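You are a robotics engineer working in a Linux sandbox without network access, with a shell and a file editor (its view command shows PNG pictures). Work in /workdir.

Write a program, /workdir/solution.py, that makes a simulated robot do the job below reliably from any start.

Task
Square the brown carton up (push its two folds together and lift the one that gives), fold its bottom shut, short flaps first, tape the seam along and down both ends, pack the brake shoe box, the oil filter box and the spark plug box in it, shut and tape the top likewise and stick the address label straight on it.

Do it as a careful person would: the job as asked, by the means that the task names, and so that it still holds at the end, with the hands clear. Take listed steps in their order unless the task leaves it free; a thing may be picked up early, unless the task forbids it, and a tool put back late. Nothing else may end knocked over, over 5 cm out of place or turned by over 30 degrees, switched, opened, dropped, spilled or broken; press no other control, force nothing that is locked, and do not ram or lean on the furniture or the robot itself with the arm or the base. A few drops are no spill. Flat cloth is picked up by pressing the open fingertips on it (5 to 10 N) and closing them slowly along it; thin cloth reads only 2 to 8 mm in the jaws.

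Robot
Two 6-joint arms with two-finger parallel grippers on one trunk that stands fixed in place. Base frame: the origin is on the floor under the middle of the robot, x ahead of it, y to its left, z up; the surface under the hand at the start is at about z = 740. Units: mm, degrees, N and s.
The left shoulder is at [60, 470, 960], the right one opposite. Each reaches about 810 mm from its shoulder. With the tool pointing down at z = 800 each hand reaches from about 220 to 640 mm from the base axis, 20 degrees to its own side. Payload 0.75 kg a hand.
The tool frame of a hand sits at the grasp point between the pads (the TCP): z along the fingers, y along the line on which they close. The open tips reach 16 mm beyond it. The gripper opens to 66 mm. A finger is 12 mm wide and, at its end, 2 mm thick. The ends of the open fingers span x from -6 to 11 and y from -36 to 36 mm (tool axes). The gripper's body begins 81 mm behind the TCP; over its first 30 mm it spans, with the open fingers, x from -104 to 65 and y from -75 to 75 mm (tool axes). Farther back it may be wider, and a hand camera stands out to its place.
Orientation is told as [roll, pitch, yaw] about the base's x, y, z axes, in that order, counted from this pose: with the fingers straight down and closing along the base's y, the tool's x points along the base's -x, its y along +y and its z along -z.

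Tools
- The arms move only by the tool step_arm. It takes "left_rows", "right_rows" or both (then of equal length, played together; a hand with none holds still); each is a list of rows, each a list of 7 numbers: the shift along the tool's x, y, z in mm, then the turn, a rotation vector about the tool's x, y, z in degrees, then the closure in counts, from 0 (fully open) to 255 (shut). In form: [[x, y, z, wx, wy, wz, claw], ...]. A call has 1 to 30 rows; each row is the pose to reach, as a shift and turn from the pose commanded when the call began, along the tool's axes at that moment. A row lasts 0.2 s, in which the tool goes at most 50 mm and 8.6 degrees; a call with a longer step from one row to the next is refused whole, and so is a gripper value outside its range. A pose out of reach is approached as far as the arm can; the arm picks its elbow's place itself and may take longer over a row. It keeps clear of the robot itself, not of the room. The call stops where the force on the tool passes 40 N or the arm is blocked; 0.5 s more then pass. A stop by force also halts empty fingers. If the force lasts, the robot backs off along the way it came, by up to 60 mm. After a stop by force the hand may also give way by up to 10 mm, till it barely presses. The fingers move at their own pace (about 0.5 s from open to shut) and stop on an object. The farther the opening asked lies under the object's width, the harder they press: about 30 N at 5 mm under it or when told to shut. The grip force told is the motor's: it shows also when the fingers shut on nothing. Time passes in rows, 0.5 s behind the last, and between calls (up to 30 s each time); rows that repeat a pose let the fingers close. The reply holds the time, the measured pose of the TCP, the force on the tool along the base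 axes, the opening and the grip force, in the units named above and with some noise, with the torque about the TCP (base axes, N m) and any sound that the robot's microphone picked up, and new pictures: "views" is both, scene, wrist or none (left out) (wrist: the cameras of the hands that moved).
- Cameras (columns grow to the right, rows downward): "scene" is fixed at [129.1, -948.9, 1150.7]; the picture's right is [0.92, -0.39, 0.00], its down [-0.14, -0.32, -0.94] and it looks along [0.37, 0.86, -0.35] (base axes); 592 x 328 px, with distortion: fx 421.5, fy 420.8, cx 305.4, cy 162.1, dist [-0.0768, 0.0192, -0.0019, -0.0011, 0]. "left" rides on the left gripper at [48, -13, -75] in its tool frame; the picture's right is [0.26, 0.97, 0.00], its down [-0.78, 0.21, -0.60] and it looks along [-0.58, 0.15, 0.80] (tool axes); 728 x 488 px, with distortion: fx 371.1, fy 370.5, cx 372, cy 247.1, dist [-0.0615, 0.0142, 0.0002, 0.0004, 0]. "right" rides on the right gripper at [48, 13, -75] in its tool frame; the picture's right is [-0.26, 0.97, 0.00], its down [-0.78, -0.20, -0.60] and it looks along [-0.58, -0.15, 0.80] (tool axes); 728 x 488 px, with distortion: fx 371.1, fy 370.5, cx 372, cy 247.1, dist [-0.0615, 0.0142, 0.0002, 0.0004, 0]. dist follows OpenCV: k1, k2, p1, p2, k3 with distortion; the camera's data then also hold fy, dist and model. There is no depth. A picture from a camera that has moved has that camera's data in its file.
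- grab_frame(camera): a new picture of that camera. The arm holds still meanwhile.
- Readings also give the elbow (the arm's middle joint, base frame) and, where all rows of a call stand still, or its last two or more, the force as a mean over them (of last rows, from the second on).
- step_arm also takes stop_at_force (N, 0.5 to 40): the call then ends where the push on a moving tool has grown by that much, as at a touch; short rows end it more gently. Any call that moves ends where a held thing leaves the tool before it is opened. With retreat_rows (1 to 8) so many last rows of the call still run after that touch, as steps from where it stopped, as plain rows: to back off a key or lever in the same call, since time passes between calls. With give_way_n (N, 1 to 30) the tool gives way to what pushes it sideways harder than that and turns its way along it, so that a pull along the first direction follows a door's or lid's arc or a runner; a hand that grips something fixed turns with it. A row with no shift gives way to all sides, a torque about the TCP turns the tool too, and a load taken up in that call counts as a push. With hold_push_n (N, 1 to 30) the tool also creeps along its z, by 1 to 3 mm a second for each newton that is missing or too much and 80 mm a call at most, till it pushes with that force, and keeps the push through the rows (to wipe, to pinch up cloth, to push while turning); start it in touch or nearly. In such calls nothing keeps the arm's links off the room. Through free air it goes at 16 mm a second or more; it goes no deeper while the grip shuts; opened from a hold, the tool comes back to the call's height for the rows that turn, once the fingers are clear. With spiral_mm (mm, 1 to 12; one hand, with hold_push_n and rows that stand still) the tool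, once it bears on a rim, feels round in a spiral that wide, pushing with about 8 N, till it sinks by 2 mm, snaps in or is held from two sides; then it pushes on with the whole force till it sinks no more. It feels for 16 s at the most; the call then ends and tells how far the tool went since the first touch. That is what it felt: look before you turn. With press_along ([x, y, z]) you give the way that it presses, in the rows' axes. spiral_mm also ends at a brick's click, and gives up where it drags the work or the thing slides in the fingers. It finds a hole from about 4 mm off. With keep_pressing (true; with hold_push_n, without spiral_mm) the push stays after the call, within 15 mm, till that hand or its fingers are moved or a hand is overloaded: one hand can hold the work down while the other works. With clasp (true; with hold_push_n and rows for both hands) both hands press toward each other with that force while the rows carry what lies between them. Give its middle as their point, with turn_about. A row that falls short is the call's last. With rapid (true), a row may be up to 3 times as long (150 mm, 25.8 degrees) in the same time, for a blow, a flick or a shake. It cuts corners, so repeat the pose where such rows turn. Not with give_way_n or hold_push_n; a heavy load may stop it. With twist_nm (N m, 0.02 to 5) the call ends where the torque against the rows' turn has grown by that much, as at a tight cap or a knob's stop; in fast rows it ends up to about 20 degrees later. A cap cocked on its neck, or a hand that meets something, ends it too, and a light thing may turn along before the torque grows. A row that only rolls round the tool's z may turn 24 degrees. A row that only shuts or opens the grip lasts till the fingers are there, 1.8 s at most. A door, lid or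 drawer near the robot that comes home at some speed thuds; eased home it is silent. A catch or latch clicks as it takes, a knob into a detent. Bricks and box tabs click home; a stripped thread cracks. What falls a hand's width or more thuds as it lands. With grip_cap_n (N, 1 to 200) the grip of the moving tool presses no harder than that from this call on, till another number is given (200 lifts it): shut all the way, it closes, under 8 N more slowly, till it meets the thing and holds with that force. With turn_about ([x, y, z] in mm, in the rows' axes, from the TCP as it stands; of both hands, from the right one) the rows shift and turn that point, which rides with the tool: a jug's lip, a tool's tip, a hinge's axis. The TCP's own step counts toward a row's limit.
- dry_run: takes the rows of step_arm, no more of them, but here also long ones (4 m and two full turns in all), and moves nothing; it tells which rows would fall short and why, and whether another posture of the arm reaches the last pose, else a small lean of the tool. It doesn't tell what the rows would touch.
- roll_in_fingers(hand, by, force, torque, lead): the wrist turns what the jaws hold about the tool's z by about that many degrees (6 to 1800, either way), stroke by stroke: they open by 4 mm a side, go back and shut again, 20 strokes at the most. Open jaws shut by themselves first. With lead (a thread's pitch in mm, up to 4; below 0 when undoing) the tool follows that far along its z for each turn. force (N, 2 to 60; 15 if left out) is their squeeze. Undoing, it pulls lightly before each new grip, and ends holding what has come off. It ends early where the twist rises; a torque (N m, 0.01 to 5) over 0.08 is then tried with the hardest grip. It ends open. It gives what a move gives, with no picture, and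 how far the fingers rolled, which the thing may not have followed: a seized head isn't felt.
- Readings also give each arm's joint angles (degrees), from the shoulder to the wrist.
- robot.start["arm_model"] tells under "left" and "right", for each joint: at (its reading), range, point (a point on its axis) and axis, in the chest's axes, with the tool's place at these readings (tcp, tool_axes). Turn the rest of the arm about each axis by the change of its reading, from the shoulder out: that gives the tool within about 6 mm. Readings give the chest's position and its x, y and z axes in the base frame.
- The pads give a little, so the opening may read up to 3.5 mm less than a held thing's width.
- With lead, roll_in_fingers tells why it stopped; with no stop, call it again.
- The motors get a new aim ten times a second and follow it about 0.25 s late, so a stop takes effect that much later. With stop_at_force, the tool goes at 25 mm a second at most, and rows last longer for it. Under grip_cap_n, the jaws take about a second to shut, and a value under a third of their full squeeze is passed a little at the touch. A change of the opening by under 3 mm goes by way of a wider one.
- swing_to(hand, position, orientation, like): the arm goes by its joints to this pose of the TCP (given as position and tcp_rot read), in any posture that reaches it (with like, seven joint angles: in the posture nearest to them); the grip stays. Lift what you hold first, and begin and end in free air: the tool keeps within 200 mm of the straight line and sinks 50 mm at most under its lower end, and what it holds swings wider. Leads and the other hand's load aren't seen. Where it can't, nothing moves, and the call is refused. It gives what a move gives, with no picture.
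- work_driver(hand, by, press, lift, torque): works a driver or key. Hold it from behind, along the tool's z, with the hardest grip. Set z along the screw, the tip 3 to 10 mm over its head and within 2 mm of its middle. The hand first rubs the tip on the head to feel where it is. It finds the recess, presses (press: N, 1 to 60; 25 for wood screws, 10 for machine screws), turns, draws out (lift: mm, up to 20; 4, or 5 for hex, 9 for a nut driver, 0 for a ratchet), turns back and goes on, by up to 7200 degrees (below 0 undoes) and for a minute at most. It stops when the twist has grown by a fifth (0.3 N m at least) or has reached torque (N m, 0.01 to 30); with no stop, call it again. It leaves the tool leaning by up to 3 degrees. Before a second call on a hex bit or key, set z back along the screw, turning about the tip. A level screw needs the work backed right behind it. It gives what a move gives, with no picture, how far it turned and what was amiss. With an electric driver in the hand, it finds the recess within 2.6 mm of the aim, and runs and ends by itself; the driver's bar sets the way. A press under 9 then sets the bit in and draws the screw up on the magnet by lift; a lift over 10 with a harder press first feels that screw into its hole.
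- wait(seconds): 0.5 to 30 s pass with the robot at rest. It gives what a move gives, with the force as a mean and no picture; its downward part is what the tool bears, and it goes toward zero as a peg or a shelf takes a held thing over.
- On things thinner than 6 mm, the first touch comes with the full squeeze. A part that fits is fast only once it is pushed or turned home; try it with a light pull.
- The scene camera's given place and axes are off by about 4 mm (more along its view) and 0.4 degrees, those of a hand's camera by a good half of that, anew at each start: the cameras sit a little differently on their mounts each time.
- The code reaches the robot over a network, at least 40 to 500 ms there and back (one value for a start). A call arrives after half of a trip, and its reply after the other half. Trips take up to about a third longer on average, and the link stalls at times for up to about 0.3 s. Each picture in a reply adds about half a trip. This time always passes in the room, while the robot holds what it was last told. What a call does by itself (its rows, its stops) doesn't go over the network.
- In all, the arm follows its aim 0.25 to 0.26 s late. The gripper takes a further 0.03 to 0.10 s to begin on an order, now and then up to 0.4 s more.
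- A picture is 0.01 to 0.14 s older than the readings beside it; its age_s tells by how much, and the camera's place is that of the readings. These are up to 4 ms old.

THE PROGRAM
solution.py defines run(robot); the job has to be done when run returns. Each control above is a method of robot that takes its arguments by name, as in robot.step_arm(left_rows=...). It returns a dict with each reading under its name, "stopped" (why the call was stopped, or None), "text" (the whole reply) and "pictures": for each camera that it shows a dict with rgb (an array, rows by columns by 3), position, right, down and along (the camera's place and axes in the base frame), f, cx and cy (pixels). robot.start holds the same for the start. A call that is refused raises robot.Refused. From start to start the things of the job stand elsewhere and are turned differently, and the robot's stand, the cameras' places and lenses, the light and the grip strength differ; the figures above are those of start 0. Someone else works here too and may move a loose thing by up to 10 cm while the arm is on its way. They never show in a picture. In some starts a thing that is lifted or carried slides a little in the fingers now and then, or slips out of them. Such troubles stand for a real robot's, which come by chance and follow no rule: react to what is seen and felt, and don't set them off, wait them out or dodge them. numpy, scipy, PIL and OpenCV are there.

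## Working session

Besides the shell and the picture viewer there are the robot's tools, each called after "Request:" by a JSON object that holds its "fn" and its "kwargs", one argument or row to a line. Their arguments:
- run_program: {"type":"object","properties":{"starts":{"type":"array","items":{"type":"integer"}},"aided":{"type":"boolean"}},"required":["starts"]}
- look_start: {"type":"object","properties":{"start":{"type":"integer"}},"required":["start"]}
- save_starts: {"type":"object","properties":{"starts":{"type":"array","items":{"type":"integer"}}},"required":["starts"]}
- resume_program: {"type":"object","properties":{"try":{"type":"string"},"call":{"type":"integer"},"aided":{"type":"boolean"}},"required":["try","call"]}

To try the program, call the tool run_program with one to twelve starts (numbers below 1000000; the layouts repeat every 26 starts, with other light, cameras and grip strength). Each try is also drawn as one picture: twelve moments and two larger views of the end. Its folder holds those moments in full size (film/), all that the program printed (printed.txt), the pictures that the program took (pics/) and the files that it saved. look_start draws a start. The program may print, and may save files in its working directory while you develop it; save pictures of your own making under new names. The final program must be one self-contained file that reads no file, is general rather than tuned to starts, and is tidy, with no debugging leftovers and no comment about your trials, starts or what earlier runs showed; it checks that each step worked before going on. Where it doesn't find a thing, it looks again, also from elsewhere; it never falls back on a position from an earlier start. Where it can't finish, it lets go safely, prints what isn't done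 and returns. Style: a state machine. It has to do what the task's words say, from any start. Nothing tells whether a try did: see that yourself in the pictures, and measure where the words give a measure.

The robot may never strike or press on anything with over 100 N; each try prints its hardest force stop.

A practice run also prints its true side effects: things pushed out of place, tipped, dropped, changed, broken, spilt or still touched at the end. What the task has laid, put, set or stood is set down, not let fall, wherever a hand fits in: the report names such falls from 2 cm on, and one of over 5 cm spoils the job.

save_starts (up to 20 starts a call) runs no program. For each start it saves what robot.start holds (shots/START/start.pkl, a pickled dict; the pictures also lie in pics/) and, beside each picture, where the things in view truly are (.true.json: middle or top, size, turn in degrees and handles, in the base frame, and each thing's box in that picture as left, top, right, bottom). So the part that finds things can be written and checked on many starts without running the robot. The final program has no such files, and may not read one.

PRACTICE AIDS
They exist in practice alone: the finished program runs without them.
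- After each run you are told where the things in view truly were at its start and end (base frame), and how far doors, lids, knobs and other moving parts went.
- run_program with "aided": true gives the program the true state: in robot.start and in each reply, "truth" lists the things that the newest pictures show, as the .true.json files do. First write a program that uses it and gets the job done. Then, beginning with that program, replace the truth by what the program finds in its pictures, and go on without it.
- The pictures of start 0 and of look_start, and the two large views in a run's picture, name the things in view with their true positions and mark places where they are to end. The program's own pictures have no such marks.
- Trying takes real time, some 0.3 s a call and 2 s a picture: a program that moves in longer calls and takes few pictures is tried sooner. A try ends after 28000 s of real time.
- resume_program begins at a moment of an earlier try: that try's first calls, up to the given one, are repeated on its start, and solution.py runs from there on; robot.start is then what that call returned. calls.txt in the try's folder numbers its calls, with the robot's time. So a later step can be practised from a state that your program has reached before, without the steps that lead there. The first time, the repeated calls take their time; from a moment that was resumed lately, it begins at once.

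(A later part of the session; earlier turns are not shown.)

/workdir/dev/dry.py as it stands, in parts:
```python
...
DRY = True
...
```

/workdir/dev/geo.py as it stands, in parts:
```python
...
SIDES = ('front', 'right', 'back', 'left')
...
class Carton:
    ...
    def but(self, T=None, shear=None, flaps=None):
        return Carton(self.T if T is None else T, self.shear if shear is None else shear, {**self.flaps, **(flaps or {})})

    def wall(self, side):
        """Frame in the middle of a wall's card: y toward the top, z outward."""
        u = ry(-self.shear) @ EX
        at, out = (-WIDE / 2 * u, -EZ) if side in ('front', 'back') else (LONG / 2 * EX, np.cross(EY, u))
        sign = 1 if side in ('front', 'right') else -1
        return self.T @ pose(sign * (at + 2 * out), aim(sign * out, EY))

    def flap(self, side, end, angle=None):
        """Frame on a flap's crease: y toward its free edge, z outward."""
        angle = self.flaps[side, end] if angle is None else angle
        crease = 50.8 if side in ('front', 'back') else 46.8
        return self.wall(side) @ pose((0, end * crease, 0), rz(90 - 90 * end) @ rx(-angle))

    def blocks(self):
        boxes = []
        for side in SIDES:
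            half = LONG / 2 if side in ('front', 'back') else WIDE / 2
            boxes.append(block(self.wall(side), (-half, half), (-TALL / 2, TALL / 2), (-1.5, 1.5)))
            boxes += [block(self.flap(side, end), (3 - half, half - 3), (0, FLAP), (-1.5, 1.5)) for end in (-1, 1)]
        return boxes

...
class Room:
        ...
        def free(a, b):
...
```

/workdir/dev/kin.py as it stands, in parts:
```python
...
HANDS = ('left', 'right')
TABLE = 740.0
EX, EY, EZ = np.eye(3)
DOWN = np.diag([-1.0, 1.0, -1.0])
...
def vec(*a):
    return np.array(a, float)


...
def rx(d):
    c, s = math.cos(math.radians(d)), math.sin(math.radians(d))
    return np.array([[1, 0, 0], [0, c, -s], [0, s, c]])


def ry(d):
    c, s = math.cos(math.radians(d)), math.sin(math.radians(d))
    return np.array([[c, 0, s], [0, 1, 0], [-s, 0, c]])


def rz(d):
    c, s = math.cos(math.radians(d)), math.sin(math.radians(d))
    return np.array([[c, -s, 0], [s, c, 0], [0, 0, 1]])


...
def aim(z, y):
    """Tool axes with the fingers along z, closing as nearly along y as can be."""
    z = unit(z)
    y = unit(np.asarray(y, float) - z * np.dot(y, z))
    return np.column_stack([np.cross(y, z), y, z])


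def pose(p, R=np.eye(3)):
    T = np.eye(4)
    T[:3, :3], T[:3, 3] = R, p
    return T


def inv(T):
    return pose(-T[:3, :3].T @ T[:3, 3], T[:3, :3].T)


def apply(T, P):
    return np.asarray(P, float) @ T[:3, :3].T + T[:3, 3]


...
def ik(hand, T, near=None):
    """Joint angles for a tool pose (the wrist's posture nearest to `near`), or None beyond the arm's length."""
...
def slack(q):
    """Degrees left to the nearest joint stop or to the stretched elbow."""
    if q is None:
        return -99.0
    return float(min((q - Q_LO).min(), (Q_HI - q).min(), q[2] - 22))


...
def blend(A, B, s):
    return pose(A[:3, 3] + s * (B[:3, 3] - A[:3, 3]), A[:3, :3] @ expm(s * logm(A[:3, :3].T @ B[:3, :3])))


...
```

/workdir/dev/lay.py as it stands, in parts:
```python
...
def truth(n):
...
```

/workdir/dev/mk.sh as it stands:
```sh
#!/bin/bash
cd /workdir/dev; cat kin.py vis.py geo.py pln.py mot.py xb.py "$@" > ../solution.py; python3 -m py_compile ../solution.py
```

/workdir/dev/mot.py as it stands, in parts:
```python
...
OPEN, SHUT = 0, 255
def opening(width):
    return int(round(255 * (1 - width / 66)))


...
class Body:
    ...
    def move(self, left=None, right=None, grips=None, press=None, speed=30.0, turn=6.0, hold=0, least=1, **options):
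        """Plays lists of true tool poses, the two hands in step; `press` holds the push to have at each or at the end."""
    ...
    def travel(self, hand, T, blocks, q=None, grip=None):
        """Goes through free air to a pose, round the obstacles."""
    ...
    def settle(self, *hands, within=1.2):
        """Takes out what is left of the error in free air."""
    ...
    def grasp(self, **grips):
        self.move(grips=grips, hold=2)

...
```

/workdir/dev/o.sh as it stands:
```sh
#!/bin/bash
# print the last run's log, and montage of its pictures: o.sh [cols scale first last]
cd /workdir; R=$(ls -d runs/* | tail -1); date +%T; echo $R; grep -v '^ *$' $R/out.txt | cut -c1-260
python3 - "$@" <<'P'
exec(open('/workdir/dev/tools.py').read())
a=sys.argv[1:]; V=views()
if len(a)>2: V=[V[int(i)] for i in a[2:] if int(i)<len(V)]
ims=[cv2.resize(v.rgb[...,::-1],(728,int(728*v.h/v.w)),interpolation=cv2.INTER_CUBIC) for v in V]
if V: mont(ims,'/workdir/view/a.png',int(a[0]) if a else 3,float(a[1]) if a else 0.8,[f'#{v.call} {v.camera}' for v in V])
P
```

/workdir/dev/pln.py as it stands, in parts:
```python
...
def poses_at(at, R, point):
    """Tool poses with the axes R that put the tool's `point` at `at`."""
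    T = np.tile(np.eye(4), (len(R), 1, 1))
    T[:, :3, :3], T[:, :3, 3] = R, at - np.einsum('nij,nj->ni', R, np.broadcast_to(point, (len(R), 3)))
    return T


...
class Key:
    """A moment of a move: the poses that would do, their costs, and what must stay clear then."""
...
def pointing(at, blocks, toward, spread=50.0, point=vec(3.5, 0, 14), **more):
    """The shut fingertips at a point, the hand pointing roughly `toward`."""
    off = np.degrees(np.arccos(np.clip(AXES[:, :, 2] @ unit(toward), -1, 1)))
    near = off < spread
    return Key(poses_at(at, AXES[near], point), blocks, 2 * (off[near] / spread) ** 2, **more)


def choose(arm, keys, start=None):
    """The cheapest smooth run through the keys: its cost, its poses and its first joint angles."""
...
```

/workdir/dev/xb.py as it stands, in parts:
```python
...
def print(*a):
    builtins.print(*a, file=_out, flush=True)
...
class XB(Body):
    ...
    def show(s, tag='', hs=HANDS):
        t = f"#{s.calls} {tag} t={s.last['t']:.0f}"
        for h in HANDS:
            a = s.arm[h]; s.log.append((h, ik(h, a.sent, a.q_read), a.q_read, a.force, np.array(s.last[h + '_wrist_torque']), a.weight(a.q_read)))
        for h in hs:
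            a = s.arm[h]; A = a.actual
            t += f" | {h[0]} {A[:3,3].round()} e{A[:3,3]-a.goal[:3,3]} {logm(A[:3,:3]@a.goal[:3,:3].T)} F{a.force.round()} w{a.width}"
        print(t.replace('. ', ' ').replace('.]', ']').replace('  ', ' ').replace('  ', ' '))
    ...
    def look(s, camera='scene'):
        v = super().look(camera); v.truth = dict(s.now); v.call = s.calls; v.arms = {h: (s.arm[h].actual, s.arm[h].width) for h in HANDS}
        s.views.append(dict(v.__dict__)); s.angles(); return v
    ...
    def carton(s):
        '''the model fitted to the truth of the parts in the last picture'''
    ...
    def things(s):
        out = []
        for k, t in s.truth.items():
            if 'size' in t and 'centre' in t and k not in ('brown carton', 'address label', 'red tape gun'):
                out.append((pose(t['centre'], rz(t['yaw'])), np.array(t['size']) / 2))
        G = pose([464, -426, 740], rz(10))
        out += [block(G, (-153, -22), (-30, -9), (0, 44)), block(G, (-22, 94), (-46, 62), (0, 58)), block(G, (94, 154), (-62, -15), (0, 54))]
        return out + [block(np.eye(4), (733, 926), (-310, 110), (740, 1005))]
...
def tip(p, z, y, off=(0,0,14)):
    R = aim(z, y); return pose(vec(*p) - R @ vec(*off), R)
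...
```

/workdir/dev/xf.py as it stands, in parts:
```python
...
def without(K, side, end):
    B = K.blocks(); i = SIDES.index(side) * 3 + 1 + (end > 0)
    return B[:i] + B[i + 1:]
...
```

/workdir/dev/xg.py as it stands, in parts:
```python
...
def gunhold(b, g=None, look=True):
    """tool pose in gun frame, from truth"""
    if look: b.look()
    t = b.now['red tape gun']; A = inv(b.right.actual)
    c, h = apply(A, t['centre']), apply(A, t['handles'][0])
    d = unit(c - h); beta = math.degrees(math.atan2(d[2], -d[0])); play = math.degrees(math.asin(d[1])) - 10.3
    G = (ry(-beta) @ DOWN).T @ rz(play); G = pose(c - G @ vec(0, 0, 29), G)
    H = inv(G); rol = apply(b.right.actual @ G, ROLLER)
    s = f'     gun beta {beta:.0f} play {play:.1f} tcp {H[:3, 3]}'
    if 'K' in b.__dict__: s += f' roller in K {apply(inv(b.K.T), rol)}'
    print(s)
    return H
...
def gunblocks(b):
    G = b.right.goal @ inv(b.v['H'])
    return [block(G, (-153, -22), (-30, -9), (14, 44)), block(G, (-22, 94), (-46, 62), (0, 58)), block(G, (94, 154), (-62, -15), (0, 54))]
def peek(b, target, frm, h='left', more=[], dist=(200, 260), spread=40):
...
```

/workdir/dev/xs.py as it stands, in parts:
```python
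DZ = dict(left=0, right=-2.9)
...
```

```bash
cd /workdir; dev/o.sh 2 1 3 5 8 9 | grep -v "bB=" 
```

```text
08:38:12
runs/045_start11
     gun beta 81 play -6.5 tcp [-103.4  -16.4   33.2] roller in K [124.8  -4.2  -7.5]
     K [ 433.7 -117.8  867.2] X [-57. -82.  -1.] Y [   0.    1. -100.] res 0.6
#221 lean 54 t=361 | r [ 265 -370 1039] e[ 0.9 -0.4 0.3] [0.4 0.2 0 ] F[-1 -2 -8] w22.8
     K [ 435.4 -116.6  867.2] X [-57. -82.  -1.] Y [   0.    1. -100.] res 0.7
     gun beta 81 play -6.5 tcp [-103.7  -14.9   33.4] roller in K [126.   -1.5  -1.9]
#223 lean 46 t=364 | r [ 282 -347 1062] e[ 0.6 -0.2 -1.5] [-0.1 0.1 -0.2] F[-5 -3 -8] w22.8
     K [ 435.5 -116.6  867.4] X [-57. -82.  -1.] Y [   0.    1. -100.] res 0.7
     gun beta 81 play -6.7 tcp [-104.3  -14.8   32.9] roller in K [124.9   1.2   0.4]
TXT heard: snap
#225 lean 40 t=367 | r [ 292 -331 1080] e[ 0.5 -0.1 0.4] [-0 -0.4 -0.4] F[-7 -3 -8] w22.8
     K [ 435.8 -116.1  867.4] X [-57. -82.  -1.] Y [   1.    1. -100.] res 0.8
     gun beta 81 play -6.5 tcp [-104.5  -13.5   32.8] roller in K [125.3  -2.4   3.1]
#227 lean 34 t=369 | r [ 305 -314 1094] e[ 1.1 -1.7 0.9] [ 0.2 -0.6 -0.5] F[-4 -3 -8] w22.8
     K [ 436.8 -115.7  867.5] X [-57. -82.  -1.] Y [   1.    1. -100.] res 0.7
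     gun beta 80 play -7.2 tcp [-104.5  -13.8   33.3] roller in K [129.7  -3.1   3.5]
#229 lean 26 t=372 | r [ 324 -290 1106] e[ 1.4 -1.6 0.2] [-0.2 -0.9 -0.3] F[ -7 -4 -10] w22.8
     K [ 439.4 -114.1  867.6] X [-56. -83.  -1.] Y [   1.    1. -100.] res 0.6
     gun beta 81 play -6.5 tcp [-103.8  -13.9   32.8] roller in K [130.4  -4.5   1.2]
#231 eased t=374 | r [ 324 -290 1107] e[ 1.5 -1.2 0.9] [-0.3 -0.7 -0.4] F[-4 -1 -7] w22.8
     K [ 440.1 -113.2  866.4] X [-56. -83.  -0.] Y [   0.    0. -100.] res 0.8
     gun beta 81 play -6.7 tcp [-104.1  -13.9   32.6] roller in K [132.5  -4.5   1.1]
#233 off t=376 | r [ 309 -307 1105] e[0.4 1.4 0.6] [ 0.2 -0.3 0 ] F[ 5 3 -1] w22.8
     K [ 440.1 -113.2  866.4] X [-56. -83.  -0.] Y [   0.    0. -100.] res 0.8
     gun beta 81 play -6.8 tcp [-103.7  -14.2   33.6] roller in K [156.9  -2.4  -0.3]
#235 up t=381 | r [ 287 -343 1235] e[ 0.3 -0.5 2.2] [ 0.3 -0.2 -1 ] F[ -4 1 -10] w22.8
     K [ 440.1 -113.2  866.3] X [-56. -83.  -0.] Y [   0.    0. -100.] res 0.8
     gun beta 81 play -6.6 tcp [-103.7  -15.6   32.7] roller in K [ 195.6 -134.6   -0.6]
peek 4.1807624529484375
```

View /workdir/view/a.png

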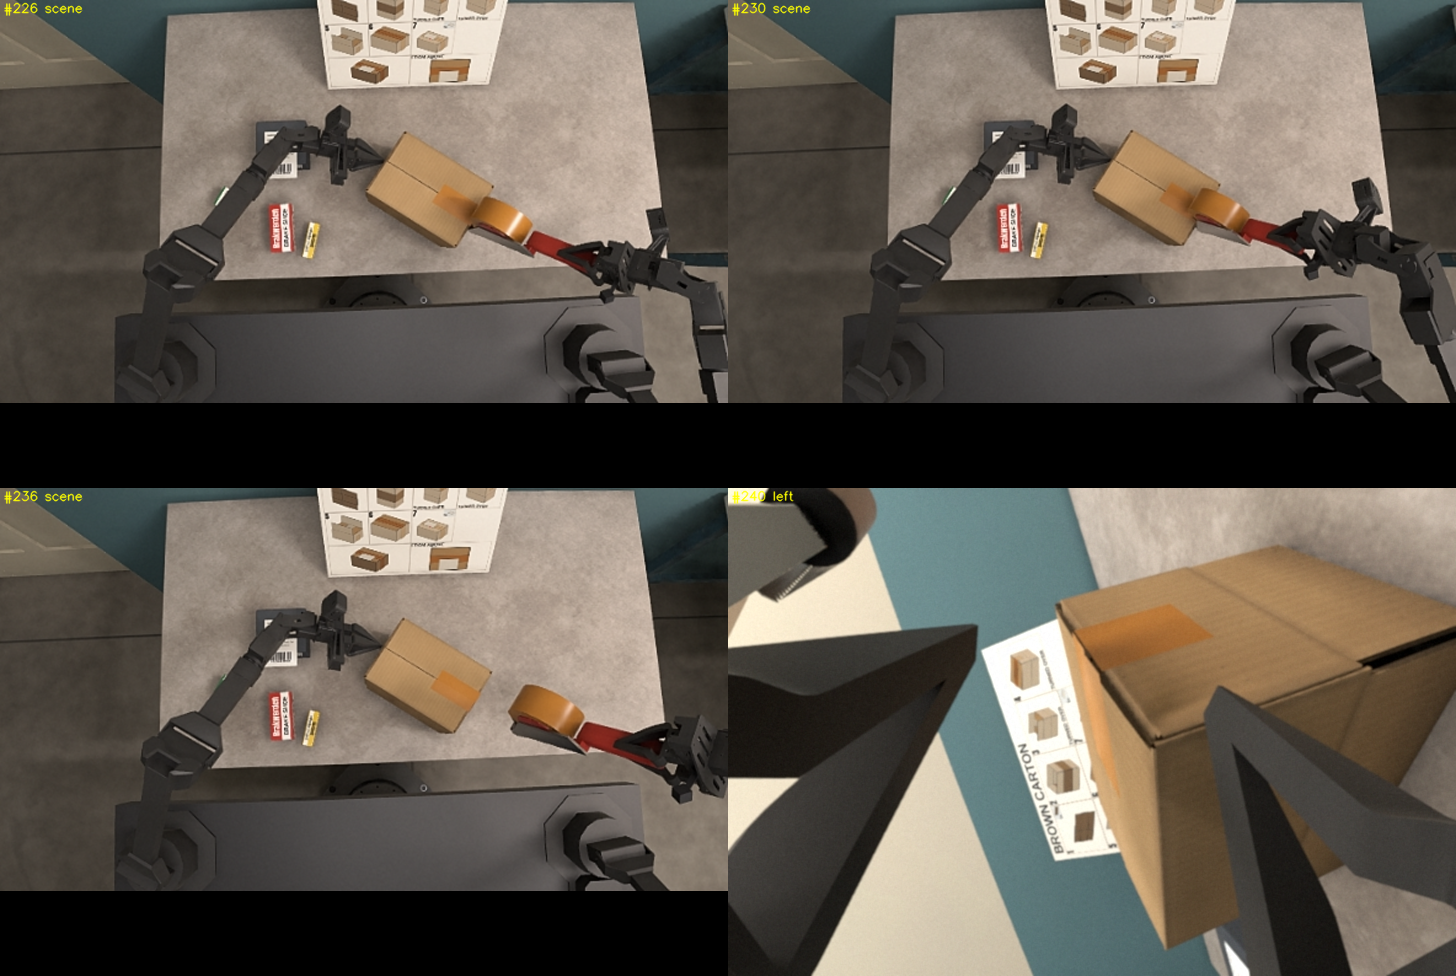

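```bash
cd /workdir/dev
cat >> xg.py <<'E'
def putgun(b, G):
    H = b.v['H']; beta = math.degrees(math.atan2((inv(H)[:3, :3] @ EX)[2], -(inv(H)[:3, :3] @ EX)[0]))
    def at(phi, tilt, up=0):
        return G @ pose(vec(150, 0, up) + ry(phi) @ (vec(H[0, 3], -19.5, H[2, 3]) - vec(150, 0, 0)), ry(-tilt) @ DOWN)
    A = b.right.goal; B = at(70, beta - 70, 60); print(beta)
    b.move(right=[blend(A, B, s) for s in np.linspace(0, 1, 12)[1:]], speed=15); b.show('over', ['right'])
    b.move(right=at(70, beta - 70, 8), speed=8); b.show('nose', ['right']); gunhold(b)
    b.right.load = (0.25, 0 * EX)
    b.move(right=[at(p, (beta - 70) * p / 70) for p in np.linspace(70, 0, 10)], speed=10); b.show('laid', ['right']); b.look(); print(b.now['red tape gun'])
    b.right.load = (0, 0 * EX); b.grasp(right=60); b.move(right=pose([0, 0, 120]) @ b.right.goal); b.look(); print(b.now['red tape gun'])
E
cat >> xc.py <<'E'
def slide(b, to, turn, squeeze=4.5):
    b.look(); K = b.carton(); W = b.things(); c = K.T[:3, 3]
    n = 1 + int(max(abs(turn) / 15, np.linalg.norm(vec(*to) - c[:2]) / 40))
    Ks = [K.but(T=pose([*(c[:2] + s * (vec(*to) - c[:2])), c[2]], rz(s * turn) @ K.T[:3, :3])) for s in np.linspace(0, 1, n + 1)]
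    mid = K.but(T=pose(c, rz(turn / 2) @ K.T[:3, :3])); P, Q, F = {}, {}, {}
    for h, s in zip(HANDS, (1, -1)):
        side = max(SIDES, key=lambda a: s * mid.wall(a)[1, 2]); dz = vec(0, 0, DZ[h])
        def key(k, off, **m): w = k.wall(side); return pointing(w[:3, 3] + (1.5 + off) * w[:3, 2] + dz + 10 * EZ, W + k.blocks(), -w[:3, 2] - 0.5 * EZ, 60, **m)
        cost, P[h], Q[h] = choose(b.arm[h], [key(K, 20, touch=False)] + [key(k, 2) for k in Ks] + [key(Ks[-1], 20, touch=False)]); print(h, side, cost)
        F[h] = [-squeeze * k.wall(side)[:3, 2] for k in Ks]; b.arm[h].point = vec(3.5, 0, 15)
    for h in HANDS: assert b.travel(h, P[h][0], W + K.blocks(), q=Q[h], grip=SHUT)
    b.settle(*HANDS); b.move(**{h: P[h][1] for h in HANDS}, speed=5)
    b.move(**{h: P[h][1:-1] for h in HANDS}, press=F, speed=8); b.show('slid'); b.look(); b.carton()
    b.move(press={h: 0 * EX for h in HANDS}); b.move(**{h: P[h][-1] for h in HANDS}, speed=8); b.look(); b.carton(); print('   wanted', Ks[-1].T[:3, 3], Ks[-1].T[:3, 0] * 100)
def flip(b, way=1, force=6):
    b.look(); K = b.carton(); W = b.things(); P, Q = {}, {}
    T1 = K.T @ pose(0 * EX, rx(180)); T1[2, 3] = TABLE + 52.3
    Ts = [K.T]
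    for a in np.linspace(0, 180, 13):
        T = K.T @ pose(0 * EX, rx(way * a)); T[2, 3] = TABLE + 14 + 78 * abs(T[2, 2]) + (53 if T[2, 1] > 0 else 127) * abs(T[2, 1]); Ts.append(T)
    Ts.append(pose(2 * EZ) @ T1); A = np.arange(-48, 49, 6)
    for h, s in zip(HANDS, (1, -1)):
        side = max(('left', 'right'), key=lambda a: s * K.wall(a)[1, 2])
        def key(T, off, **m):
            k = K.but(T=T); w = pose([0, 0, DZ[h]]) @ k.wall(side); R = np.array([aim(-w[:3, 2], u * w[:3, 0]) @ ry(a) for u in (1, -1) for a in A]); sa = np.abs(np.sin(np.radians(np.tile(A, 2))))
            return Key(poses_at(w[:3, 3] + np.outer(1.5 + off + 5 * sa, w[:3, 2]), R, vec(3.5, 0, 15)), W + k.blocks(), 3 * sa ** 2, 66, **m)
        cost, P[h], Q[h] = choose(b.arm[h], [key(K.T, 22, touch=False)] + [key(T, 0) for T in Ts] + [key(Ts[-1], 22, touch=False)])
        print(h, side, cost, [round(math.degrees(math.acos(min(1, abs(p[:3, 2] @ K.T[:3, 0]))))) for p in P[h]])
    for h in HANDS: assert b.travel(h, P[h][0], W + K.blocks(), q=Q[h], grip=OPEN)
    X = K.T[:3, 0] * np.sign(-K.T[1, 0])
    b.settle(*HANDS); b.move(**{h: P[h][1] for h in HANDS}, speed=4); b.move(press=dict(left=force * X, right=-force * X), least=4)
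    for i, j in ((2, 7), (7, 11), (11, 15), (15, 16)):
        b.move(**{h: P[h][i:j] for h in HANDS}, speed=10 if j < 16 else 4, turn=4); b.show(f'flip {j}'); b.look(); b.carton()
    b.move(press={h: 0 * EX for h in HANDS}, least=3); b.move(**{h: P[h][-1] for h in HANDS}, speed=6); b.look(); b.carton()
E
cat > e_a.py <<'E'
def exp(b):
    b.v['H'] = gunhold(b); K = b.carton()
    assert b.travel('left', pose([380, 200, 1050], DOWN), b.things() + K.blocks() + gunblocks(b))
    putgun(b, pose([464, -426, 740], rz(10)))
    slide(b, (430, -60), 80)
    if not DRY: slide(b, (430, -60), -46); flip(b)
E
tail -1 ../runs/045*/calls.txt; python3 ck.py 45 240; ./mk.sh ck_state.py xs.py xc.py xf.py xg.py e_a.py && python3 dry.py 11; grep -v "^#\|^  " /tmp/dry/out.txt | cut -c1-200
```

```text
240 392.4 s grab_frame
/workdir/runs/045_start11
DRY: ok
92.0
{'name': 'red tape gun', 'centre': [320.0, -291.0, 1151.0], 'size': [307.0, 125.0, 58.0], 'yaw': 55.0, 'tilt': 90, 'foot_top_z': [986.0, 1316.0], 'handles': [[286.0, -338.0, 1227.0]]}
{'name': 'red tape gun', 'centre': [320.0, -291.0, 1151.0], 'size': [307.0, 125.0, 58.0], 'yaw': 55.0, 'tilt': 90, 'foot_top_z': [986.0, 1316.0], 'handles': [[286.0, -338.0, 1227.0]]}
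left left 6.62422694940728
right right 4.365546824496009
```

Request:
{"fn": "resume_program", "kwargs": {
  "try": "045_start11",
  "call": 240,
  "aided": true
}}

```text
start 11: the program ran to its end; ended at 507 s after 56 calls; force stops 0; side effects: none; picture: runs/046_start11/film.png
truly, at the start (base frame, mm): brown carton middle [440.0, -25.0, 742.0], turned -90.0 degrees; brake shoe box middle [375.0, 225.0, 757.0], turned 0.0 degrees; brown carton inside top [395.0, -25.0, 818.0], turned -90.0 degrees; oil filter box middle [446.0, 360.0, 760.0], turned 148.0 degrees; spark plug box middle [341.0, 160.0, 752.0], turned 167.0 degrees; address label middle [545.0, 220.0, 815.0], turned -90.0 degrees; brown carton front bottom flap middle [351.0, -25.0, 742.0], turned to 0.0 degrees (shut 90.0, open 0.0); brown carton back bottom flap middle [351.0, -175.0, 751.0], turned to 0.0 degrees (shut 90.0, open 0.0); brown carton left bottom flap middle [355.0, 10.0, 748.0], turned to 0.0 degrees (shut 90.0, open 0.0); brown carton back wall middle [440.0, -175.0, 751.0], turned to 178.0 degrees (shut 90.0, open 0.0); brown carton left wall middle [440.0, 10.0, 748.0], turned to 2.0 degrees (shut 90.0, open 0.0); label feeder middle [571.0, 220.0, 777.0], turned -90.0 degrees; brown carton front top flap middle [529.0, -25.0, 742.0], turned to 0.0 degrees (shut 90.0, open 0.0); brown carton left top flap middle [525.0, 10.0, 748.0], turned to 0.0 degrees (shut 90.0, open 0.0); brown carton back top flap middle [529.0, -175.0, 751.0], turned to 0.0 degrees (shut 90.0, open 0.0); red tape gun middle [464.0, -426.0, 769.0], turned 10.0 degrees
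truly, at the end (base frame, mm): brown carton middle [495.0, -62.0, 797.0], turned -90.0 degrees; brake shoe box middle [373.0, 231.0, 757.0], turned 2.0 degrees; brown carton inside top [420.0, -62.0, 750.0], turned -90.0 degrees; oil filter box middle [446.0, 360.0, 760.0], turned 148.0 degrees; spark plug box middle [341.0, 160.0, 752.0], turned 167.0 degrees; address label middle [545.0, 220.0, 815.0], turned -90.0 degrees; brown carton right wall middle [418.0, -175.0, 795.0], turned to 88.9 degrees (shut 90.0, open 0.0); brown carton left wall middle [419.0, 49.0, 795.0], turned to 88.9 degrees (shut 90.0, open 0.0); brown carton right top flap middle [416.0, -175.0, 880.0], turned to -0.0 degrees (shut 90.0, open 0.0); brown carton left top flap middle [416.0, 49.0, 879.0], turned to 0.0 degrees (shut 90.0, open 0.0); brown carton right bottom flap middle [419.0, -137.0, 748.0], turned to 89.6 degrees (shut 90.0, open 0.0); brown carton left bottom flap middle [421.0, 11.0, 748.0], turned to 89.6 degrees (shut 90.0, open 0.0); brown carton front bottom flap middle [459.0, -62.0, 744.0], turned to 88.3 degrees (shut 90.0, open 0.0); brown carton back bottom flap middle [381.0, -64.0, 742.0], turned to 88.7 degrees (shut 90.0, open 0.0); brown carton back wall middle [342.0, -64.0, 792.0], turned to 91.1 degrees (shut 90.0, open 0.0); brown carton front top flap middle [492.0, -62.0, 886.0], turned to 0.5 degrees (shut 90.0, open 0.0)
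truly, parts that move: brown carton front bottom flap turns from 90 (shut) to 0 (open) degrees: 0 at the start, 0 to 88.7 on the way, 88.3 at the end; brown carton back bottom flap turns from 90 (shut) to 0 (open) degrees: 0 at the start, 0 to 89.1 on the way, 88.7 at the end; brown carton left bottom flap turns from 90 (shut) to 0 (open) degrees: 0 at the start, 0 to 89.6 on the way, 89.6 at the end; brown carton back wall turns from 90 (shut) to 0 (open) degrees: 178 at the start, 90.9 to 178 on the way, 91.1 at the end; brown carton left wall turns from 90 (shut) to 0 (open) degrees: 2 at the start, 2 to 89.2 on the way, 88.9 at the end; brown carton front top flap turns from 90 (shut) to 0 (open) degrees: 0 at the start, 0 to 1 on the way, 0.5 at the end; brown carton left top flap turns from 90 (shut) to 0 (open) degrees: 0 at the start, 0 to 0 on the way, 0 at the end; brown carton back top flap turns from 90 (shut) to 0 (open) degrees: 0 at the start, 0 to 0.9 on the way, 0.9 at the end
```

```bash
cd /workdir; dev/o.sh 4 0.6 1 2 3 5 6 8 9 11 12 13 14 15 | cut -c1-200 
```

```text
08:45:49
runs/046_start11
     bB=89 fB=89 lB=90 rB=90 rW=89 carton[377, -69, 866] y-124 t90
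     gun beta 80 play -6.2 tcp [-104.1  -16.    35. ] roller in K [ 193.6 -135.7    1.6]
     K [ 440.1 -113.   866.3] X [-56. -83.   0.] Y [  -0.    0. -100.] res 0.5
79.9275846427137
#245 over t=411 | r [ 566 -428 1055] e[4 0.1 4.7] [ 0.1 -1.1 -0.2] F[-12 -0 -10] w21.8
#246 nose t=413 | r [ 566 -430 1002] e[ 4.5 -1.1 3.2] [-0.3 -0.9 -0.2] F[-1 -0 -1] w21.8
     gun beta 88 play -1.6 tcp [-101.9  -19.4   32.9] roller in K [184.5 101.6 345.6]
#249 laid t=422 | r [ 374 -461 779] e[8.7 2.5 3.7] [ 0.3 -1.6 0 ] F[ 1 -0 2] w21.8
{'name': 'red tape gun', 'centre': [457.0, -428.0, 773.0], 'size': [307.0, 125.0, 58.0], 'yaw': 9.0, 'tilt': 2, 'foot_top_z': [739.0, 808.0], 'handles': [[367.0, -460.0, 776.0]]}
{'name': 'red tape gun', 'centre': [456.0, -432.0, 769.0], 'size': [307.0, 125.0, 58.0], 'yaw': 10.0, 'tilt': 0, 'foot_top_z': [740.0, 798.0], 'handles': [[367.0, -465.0, 769.0]]}
     K [ 440.1 -113.   866.3] X [-56. -83.   0.] Y [  -0.    0. -100.] res 0.5
left left 6.6305168682506554
right right 4.3672146464791535
#261 slid t=450 | l [344 32 887] e[0.4 1 1.4] [ 0.2 -0.3 -0.4] F[ 1 -0 -0] w0.0 | r [ 527 -153 884] e[ 6.2 -2.3 4.4] [-0.1 -0.6 -1.1] F[-8 -8 1] w0.0
     bB=89 fB=88 lB=90 lW=89 rB=90 rW=89 carton[381, -117, 868] y-40 t90
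     K [431.5 -59.5 868.4] X [ 76. -65.   2.] Y [   2.   -1. -100.] res 0.5
     bB=89 fB=88 lB=90 lW=89 rB=90 rW=89 carton[379, -116, 866] y-41 t90
     K [429.8 -58.5 866.3] X [ 76. -65.  -0.] Y [  -0.   -0. -100.] res 0.6
   wanted [430.  -60.  866.3] [ 71.6 -69.8   0. ]
     K [429.8 -58.5 866.3] X [ 76. -65.  -0.] Y [  -0.   -0. -100.] res 0.6
left left 2.7710925945364813
right right 2.2704375587907704
#273 slid t=467 | l [416 64 883] e[-4.5 -2.7 -0.9] [-0.4 0.3 0.4] F[-8 11 4] w0.0 | r [ 444 -195 880] e[-0.1 -8.3 1.8] [ 0.1 -0.9 -0.5] F[12 -6 1] w0.0
     bB=89 fB=88 lB=90 rB=90 rW=89 carton[352, -69, 866] y-88 t90
     K [428.6 -67.  866.3] X [   4. -100.    0.] Y [  -0.   -0. -100.] res 0.8
     bB=89 fB=88 lB=90 rB=90 rW=89 carton[352, -64, 866] y-89 t90
     K [429.  -64.4 866.3] X [   1. -100.   -0.] Y [  -0.    0. -100.] res 0.6
   wanted [430.  -60.  866.3] [  5.4 -99.9  -0. ]
     K [429.  -64.4 866.3] X [   1. -100.   -0.] Y [  -0.    0. -100.] res 0.6
left left 26.130205594261138 [6, 6, 6, 6, 6, 6, 6, 6, 6, 6, 12, 30, 42, 42, 48, 48, 48]
right right 30.60336638569087 [30, 24, 1, 1, 1, 1, 12, 18, 12, 18, 12, 12, 12, 12, 18, 18, 24]
#286 flip 7 t=490 | l [432 71 888] e[5.8 5.7 2 ] [ 0.1 -0 0.9] F[-5 10 4] w66.0 | r [ 429 -194 877] e[-1 0.2 -4.6] [-0.6 0.8 0.1] F[ 6 -8 -9] w66.0
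     bB=89 fB=88 lB=90 rB=90 rW=89 carton[394, -62, 823] y-91 t30
     K [432.5 -61.8 889.8] X [  -2. -100.    3.] Y [ 87.  -3. -50.] res 0.7
#288 flip 11 t=496 | l [426 68 850] e[-1.9 2.8 1.4] [ 0.1 -0 -0.3] F[-3 9 -3] w66.0 | r [ 440 -196 844] e[ 3.7 -3.4 -4.2] [-0.6 0.8 -0.6] F[ 8 -6 -8] w66.0
     bB=89 fB=88 lW=89 rB=90 rW=89 carton[464, -65, 786] y-91 t30
     K [425.3 -65.  852.2] X [  -1. -100.    1.] Y [87. -1. 50.] res 0.6
#290 flip 15 t=501 | l [431 70 815] e[ 3 4.7 -1.1] [ 0.7 -0.9 -0.3] F[ 8 1 -6] w66.0 | r [ 432 -194 810] e[ 1.6 -1 -1.8] [-0.2 0.3 -0.5] F[ 6 -6 -6] w65.8
     bB=89 fB=88 lB=90 lW=89 rB=90 rW=89 carton[497, -62, 799] y-90 t91
     K [420.1 -63.1 798.3] X [  -1. -100.    4.] Y [ -2.   4. 100.] res 0.7
#292 flip 16 t=503 | l [428 71 800] e[ 0.2 5.6 -3.1] [ 0.8 -0.1 -0.3] F[-2 9 3] w66.0 | r [ 431 -193 802] e[ 0.5 -0.1 2.5] [ 0.3 0.1 -0.5] F[ -7 -11 9] w65.8
     bB=89 fB=88 lB=90 lW=89 rB=90 rW=89 carton[496, -62, 796] y-90 t91
     K [419.5 -62.2 794.7] X [  -1. -100.   -0.] Y [ -1.  -0. 100.] res 0.8
     bB=89 fB=88 lB=90 lW=89 rB=90 rW=89 carton[495, -62, 797] y-90 t92
     K [418.5 -63.  794.7] X [  -0. -100.    0.] Y [ -3.   0. 100.] res 0.7
```

View /workdir/view/a.png

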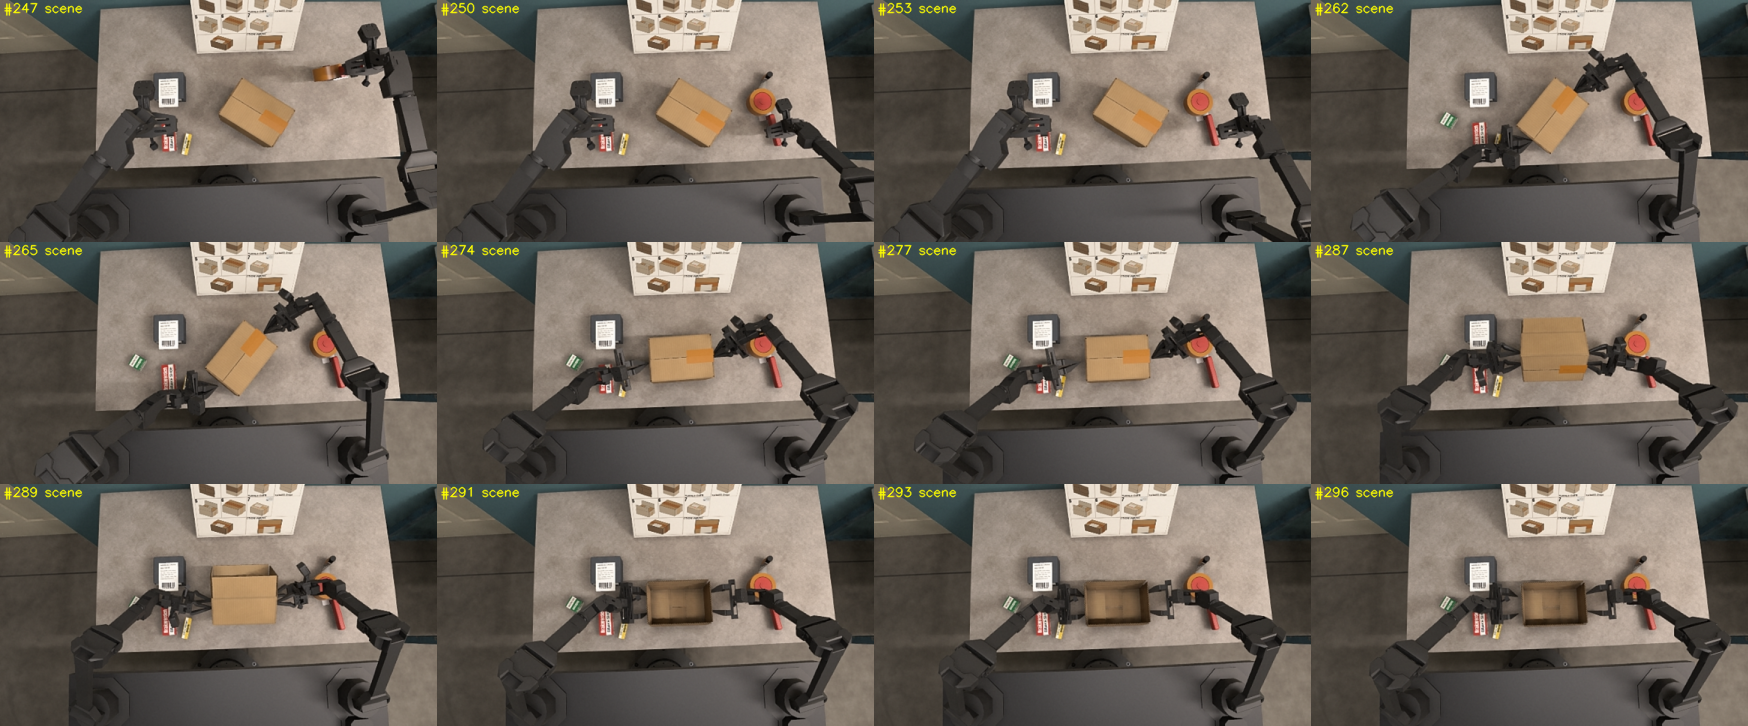

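```bash
cd /workdir/dev
cat > e_a.py <<'E'
def exp(b):
    b.look(); K = b.carton(); W = b.things(); P = {}; Q = {}; F = {}; end = 1
    A = (0, -15, -35, -55, -75)
    for h, side, x in (('left', 'back', -25), ('right', 'front', 25)):
        dz = vec(0, 0, DZ[h]); F[h] = [0 * EX]; x = x * (K.flap(side, end)[:3, 0] @ K.T[:3, 0])
        def pt(a, off): return apply(K.flap(side, end, a), (x, 58, -1.5 - off)) + dz
        tw = -EZ + K.T[:3, 0] * (0.9 if h == 'left' else -0.9)
        def Ka(a): return K.but(flaps={('front', end): a, ('back', end): a})
        keys = [pointing(pt(0, 20), W + K.blocks(), tw, 35, touch=False)]
        for a in A:
            keys.append(pointing(pt(a, 3), W + without(Ka(a), side, end), tw, 35)); F[h].append(K.flap(side, end, a)[:3, 2] * (4.5 if a else 0))
        cost, P[h], Q[h] = choose(b.arm[h], keys); print(h, cost)
    for h in HANDS: assert b.travel(h, P[h][0], W + K.blocks(), q=Q[h], grip=SHUT)
    b.settle(*HANDS)
    for i, j in ((1, 3), (3, 4), (4, 6)):
        b.move(**{h: P[h][i:j] for h in HANDS}, press={h: F[h][i:j] for h in HANDS}, speed=6, turn=4); b.show(f'spread {j}'); b.look()
        if not DRY and b.now['front top flap']['now'] > -8 and j == 4: break
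    b.move(**{h: pose([0, 0, 100]) @ P[h][1] for h in HANDS}, press={h: 0 * EX for h in HANDS}, speed=8); b.look(); K = b.carton()
    L = b.truth['address label']; c = vec(*L['centre']); d = EX
    def at(x, z, t=25): return tip(c + (x - 57) * d + z * EZ, d * math.cos(math.radians(t)) - EZ * math.sin(math.radians(t)), EZ, (3.5, 0, 15))
    T = at(-15, 0)
    if slack(ik('left', T)) < 5: print('other roll')
    assert b.travel('left', T, W + K.blocks(), grip=opening(26)); b.settle('left'); b.look('left')
    peek(b, c - 30 * d + 30 * EZ, -EY + 0.8 * EZ, 'right', dist=(260, 330, 400))
    b.move(left=at(18, 0), speed=5); b.settle('left'); b.grasp(left=SHUT); b.show('pinched', ['left']); b.look('right')
    for x, z in ((18, 20), (22, 50), (22, 100), (0, 150)):
        b.move(left=at(x, z), speed=5); b.show(f'up {z}', ['left']); b.look('right'); print(b.now.get('address label'))
    b.look('left'); b.look()
E
python3 ck.py 46 296; ./mk.sh ck_state.py xs.py xc.py xf.py xg.py e_a.py && python3 dry.py 11; grep -v "^#\|^  " /tmp/dry/out.txt | cut -c1-200
```

```text
/workdir/runs/046_start11
DRY: ok
left 5.380412736777075
right 6.689784460146098
peek 0.15370000062394706
{'name': 'address label', 'centre': [545.0, 220.0, 815.0], 'size': [76.0, 114.0, 0.0], 'yaw': -90.0, 'tilt': 0, 'foot_top_z': [814.0, 816.0]}
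{'name': 'address label', 'centre': [545.0, 220.0, 815.0], 'size': [76.0, 114.0, 0.0], 'yaw': -90.0, 'tilt': 0, 'foot_top_z': [814.0, 816.0]}
{'name': 'address label', 'centre': [545.0, 220.0, 815.0], 'size': [76.0, 114.0, 0.0], 'yaw': -90.0, 'tilt': 0, 'foot_top_z': [814.0, 816.0]}
{'name': 'address label', 'centre': [545.0, 220.0, 815.0], 'size': [76.0, 114.0, 0.0], 'yaw': -90.0, 'tilt': 0, 'foot_top_z': [814.0, 816.0]}
```

Request:
{"fn": "resume_program", "kwargs": {
  "try": "046_start11",
  "call": 296,
  "aided": true
}}

```text
start 11: the program ran to its end; ended at 569 s after 36 calls; force stops 0; side effects: pk label is still touched; picture: runs/047_start11/film.png
truly, at the start (base frame, mm): brown carton middle [440.0, -25.0, 742.0], turned -90.0 degrees; brake shoe box middle [375.0, 225.0, 757.0], turned 0.0 degrees; brown carton inside top [395.0, -25.0, 818.0], turned -90.0 degrees; oil filter box middle [446.0, 360.0, 760.0], turned 148.0 degrees; spark plug box middle [341.0, 160.0, 752.0], turned 167.0 degrees; address label middle [545.0, 220.0, 815.0], turned -90.0 degrees; brown carton front bottom flap middle [351.0, -25.0, 742.0], turned to 0.0 degrees (shut 90.0, open 0.0); brown carton back bottom flap middle [351.0, -175.0, 751.0], turned to 0.0 degrees (shut 90.0, open 0.0); brown carton left bottom flap middle [355.0, 10.0, 748.0], turned to 0.0 degrees (shut 90.0, open 0.0); brown carton back wall middle [440.0, -175.0, 751.0], turned to 178.0 degrees (shut 90.0, open 0.0); brown carton left wall middle [440.0, 10.0, 748.0], turned to 2.0 degrees (shut 90.0, open 0.0); label feeder middle [571.0, 220.0, 777.0], turned -90.0 degrees; brown carton front top flap middle [529.0, -25.0, 742.0], turned to 0.0 degrees (shut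 90.0, open 0.0); brown carton left top flap middle [525.0, 10.0, 748.0], turned to 0.0 degrees (shut 90.0, open 0.0); brown carton back top flap middle [529.0, -175.0, 751.0], turned to 0.0 degrees (shut 90.0, open 0.0); red tape gun middle [464.0, -426.0, 769.0], turned 10.0 degrees
truly, at the end (base frame, mm): brown carton middle [492.0, -53.0, 797.0], turned -87.0 degrees; brake shoe box middle [373.0, 231.0, 757.0], turned 2.0 degrees; brown carton inside top [416.0, -57.0, 750.0], turned -87.0 degrees; oil filter box middle [446.0, 360.0, 760.0], turned 148.0 degrees; spark plug box middle [341.0, 160.0, 752.0], turned 167.0 degrees; address label middle [517.0, 223.0, 940.0], turned -89.0 degrees; brown carton front top flap middle [511.0, -52.0, 879.0], turned to -34.5 degrees (shut 90.0, open 0.0); brown carton left top flap middle [407.0, 54.0, 879.0], turned to 0.0 degrees (shut 90.0, open 0.0); label feeder middle [571.0, 220.0, 777.0], turned -90.0 degrees; brown carton left wall middle [410.0, 54.0, 795.0], turned to 89.0 degrees (shut 90.0, open 0.0); brown carton right top flap middle [418.0, -170.0, 879.0], turned to -0.0 degrees (shut 90.0, open 0.0); brown carton back top flap middle [314.0, -64.0, 873.0], turned to -36.5 degrees (shut 90.0, open 0.0); brown carton left bottom flap middle [413.0, 16.0, 748.0], turned to 89.6 degrees (shut 90.0, open 0.0); brown carton right wall middle [420.0, -170.0, 795.0], turned to 89.0 degrees (shut 90.0, open 0.0); brown carton back wall middle [338.0, -63.0, 792.0], turned to 91.0 degrees (shut 90.0, open 0.0); brown carton front bottom flap middle [455.0, -55.0, 744.0], turned to 88.4 degrees (shut 90.0, open 0.0)
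truly, parts that move: brown carton front bottom flap turns from 90 (shut) to 0 (open) degrees: 0 at the start, 0 to 88.6 on the way, 88.4 at the end; brown carton back bottom flap turns from 90 (shut) to 0 (open) degrees: 0 at the start, 0 to 89 on the way, 88.6 at the end; brown carton left bottom flap turns from 90 (shut) to 0 (open) degrees: 0 at the start, 0 to 89.6 on the way, 89.6 at the end; brown carton back wall turns from 90 (shut) to 0 (open) degrees: 178 at the start, 90.9 to 178 on the way, 91 at the end; brown carton left wall turns from 90 (shut) to 0 (open) degrees: 2 at the start, 2 to 89 on the way, 89 at the end; brown carton front top flap turns from 90 (shut) to 0 (open) degrees: 0 at the start, -69.3 to 1 on the way, -34.5 at the end; brown carton left top flap turns from 90 (shut) to 0 (open) degrees: 0 at the start, 0 to 0 on the way, 0 at the end; brown carton back top flap turns from 90 (shut) to 0 (open) degrees: 0 at the start, -73 to 0.9 on the way, -36.5 at the end
```

```bash
cd /workdir; dev/o.sh 4 0.62 2 3 4 5 6 7 8 9 10 11 12 13 | cut -c1-200 
```

```text
08:51:29
runs/047_start11
     bB=89 fB=88 lB=90 lW=89 rB=90 rW=89 carton[495, -62, 797] y-90 t92
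     K [418.5 -63.  794.7] X [  -0. -100.    0.] Y [ -3.   0. 100.] res 0.7
left 5.380412736777075
right 6.689784460146098
#304 spread 3 t=528 | l [329 -27 909] e[-0.4 2.2 -1.7] [ 0.3 -0.2 0.4] F[ 11 -10 -1] w0.0 | r [498 -89 915] e[-2.1 6.6 1.6] [0.9 0.1 0 ] F[-14 -4 -0] w0.0
     bB=89 bT=-17 fB=88 fT=-15 lB=90 lW=89 rW=89 carton[494, -55, 797] y-88 t92
#306 spread 4 t=531 | l [318 -25 905] e[7.3 4.4 2.6] [-0.1 -0.5 1.3] F[10 -8 2] w0.0 | r [514 -89 907] e[-5.2 6.5 -0 ] [0.4 0.1 0.8] F[-17 -5 2] w0.0
     bB=89 bT=-32 fB=88 fT=-24 lW=89 rB=90 rW=89 carton[496, -54, 794] y-88 t90
#308 spread 6 t=533 | l [295 -25 872] e[9.5 4.2 0.2] [ 0.1 -0.4 0.8] F[ 5 -1 9] w0.0 | r [545 -89 881] e[-0.5 6.9 4 ] [ 1.2 -0.2 0.4] F[-13 -4 5] w0.0
     bB=89 bT=-73 fB=88 fT=-69 lB=90 lW=89 rW=89 carton[494, -54, 797] y-88 t92
     bB=89 bT=-36 fB=88 fT=-34 lB=90 lW=89 rW=89 carton[492, -53, 797] y-87 t92
     K [415.  -58.  794.5] X [   5. -100.   -0.] Y [ -3.  -0. 100.] res 0.6
     bT=-36 fB=88 fT=-34 lB=90 lW=89 rB=90 rW=89 carton[492, -53, 797] y-87 t92
peek 0.15370000062394706
     bB=89 bT=-36 fB=88 fT=-34 lB=90 lW=89 carton[492, -53, 797] y-87 t92
#321 pinched t=557 | l [495 216 828] e[ 2.5 -0.9 6.9] [-0.7 -0.9 0.4] F[-1 2 -0] w0.0
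#323 up 20 t=559 | l [494 217 841] e[ 1.9 0.1 -0.1] [-0.3 0.1 0.5] F[ 3 -2 -6] w0.0
{'name': 'address label', 'centre': [545.0, 221.0, 829.0], 'size': [76.0, 114.0, 0.0], 'yaw': -89.0, 'tilt': 14, 'foot_top_z': [815.0, 843.0]}
#325 up 50 t=561 | l [498 216 871] e[ 1.4 -0.2 0 ] [-0.2 0.1 0.4] F[-2 1 -6] w0.0
     bB=89 bT=-36 fB=88 fT=-34 lB=90 lW=89 rW=89 carton[492, -53, 797] y-87 t92
{'name': 'address label', 'centre': [543.0, 221.0, 845.0], 'size': [76.0, 114.0, 0.0], 'yaw': -89.0, 'tilt': 34, 'foot_top_z': [815.0, 874.0]}
#327 up 100 t=564 | l [499 216 923] e[ 2.8 -0 1.7] [-0.7 -0 0.4] F[-2 -1 -6] w0.0
     bT=-36 fB=88 fT=-34 lB=90 lW=89 rW=89 carton[492, -53, 797] y-87 t92
{'name': 'address label', 'centre': [541.0, 221.0, 892.0], 'size': [76.0, 114.0, 0.0], 'yaw': -89.0, 'tilt': 39, 'foot_top_z': [859.0, 925.0]}
#329 up 150 t=568 | l [476 218 972] e[1.5 1 0.3] [-0.5 0.1 0.3] F[ 6 -4 -3] w0.0
{'name': 'address label', 'centre': [517.0, 223.0, 940.0], 'size': [76.0, 114.0, 0.0], 'yaw': -89.0, 'tilt': 39, 'foot_top_z': [907.0, 973.0]}
```

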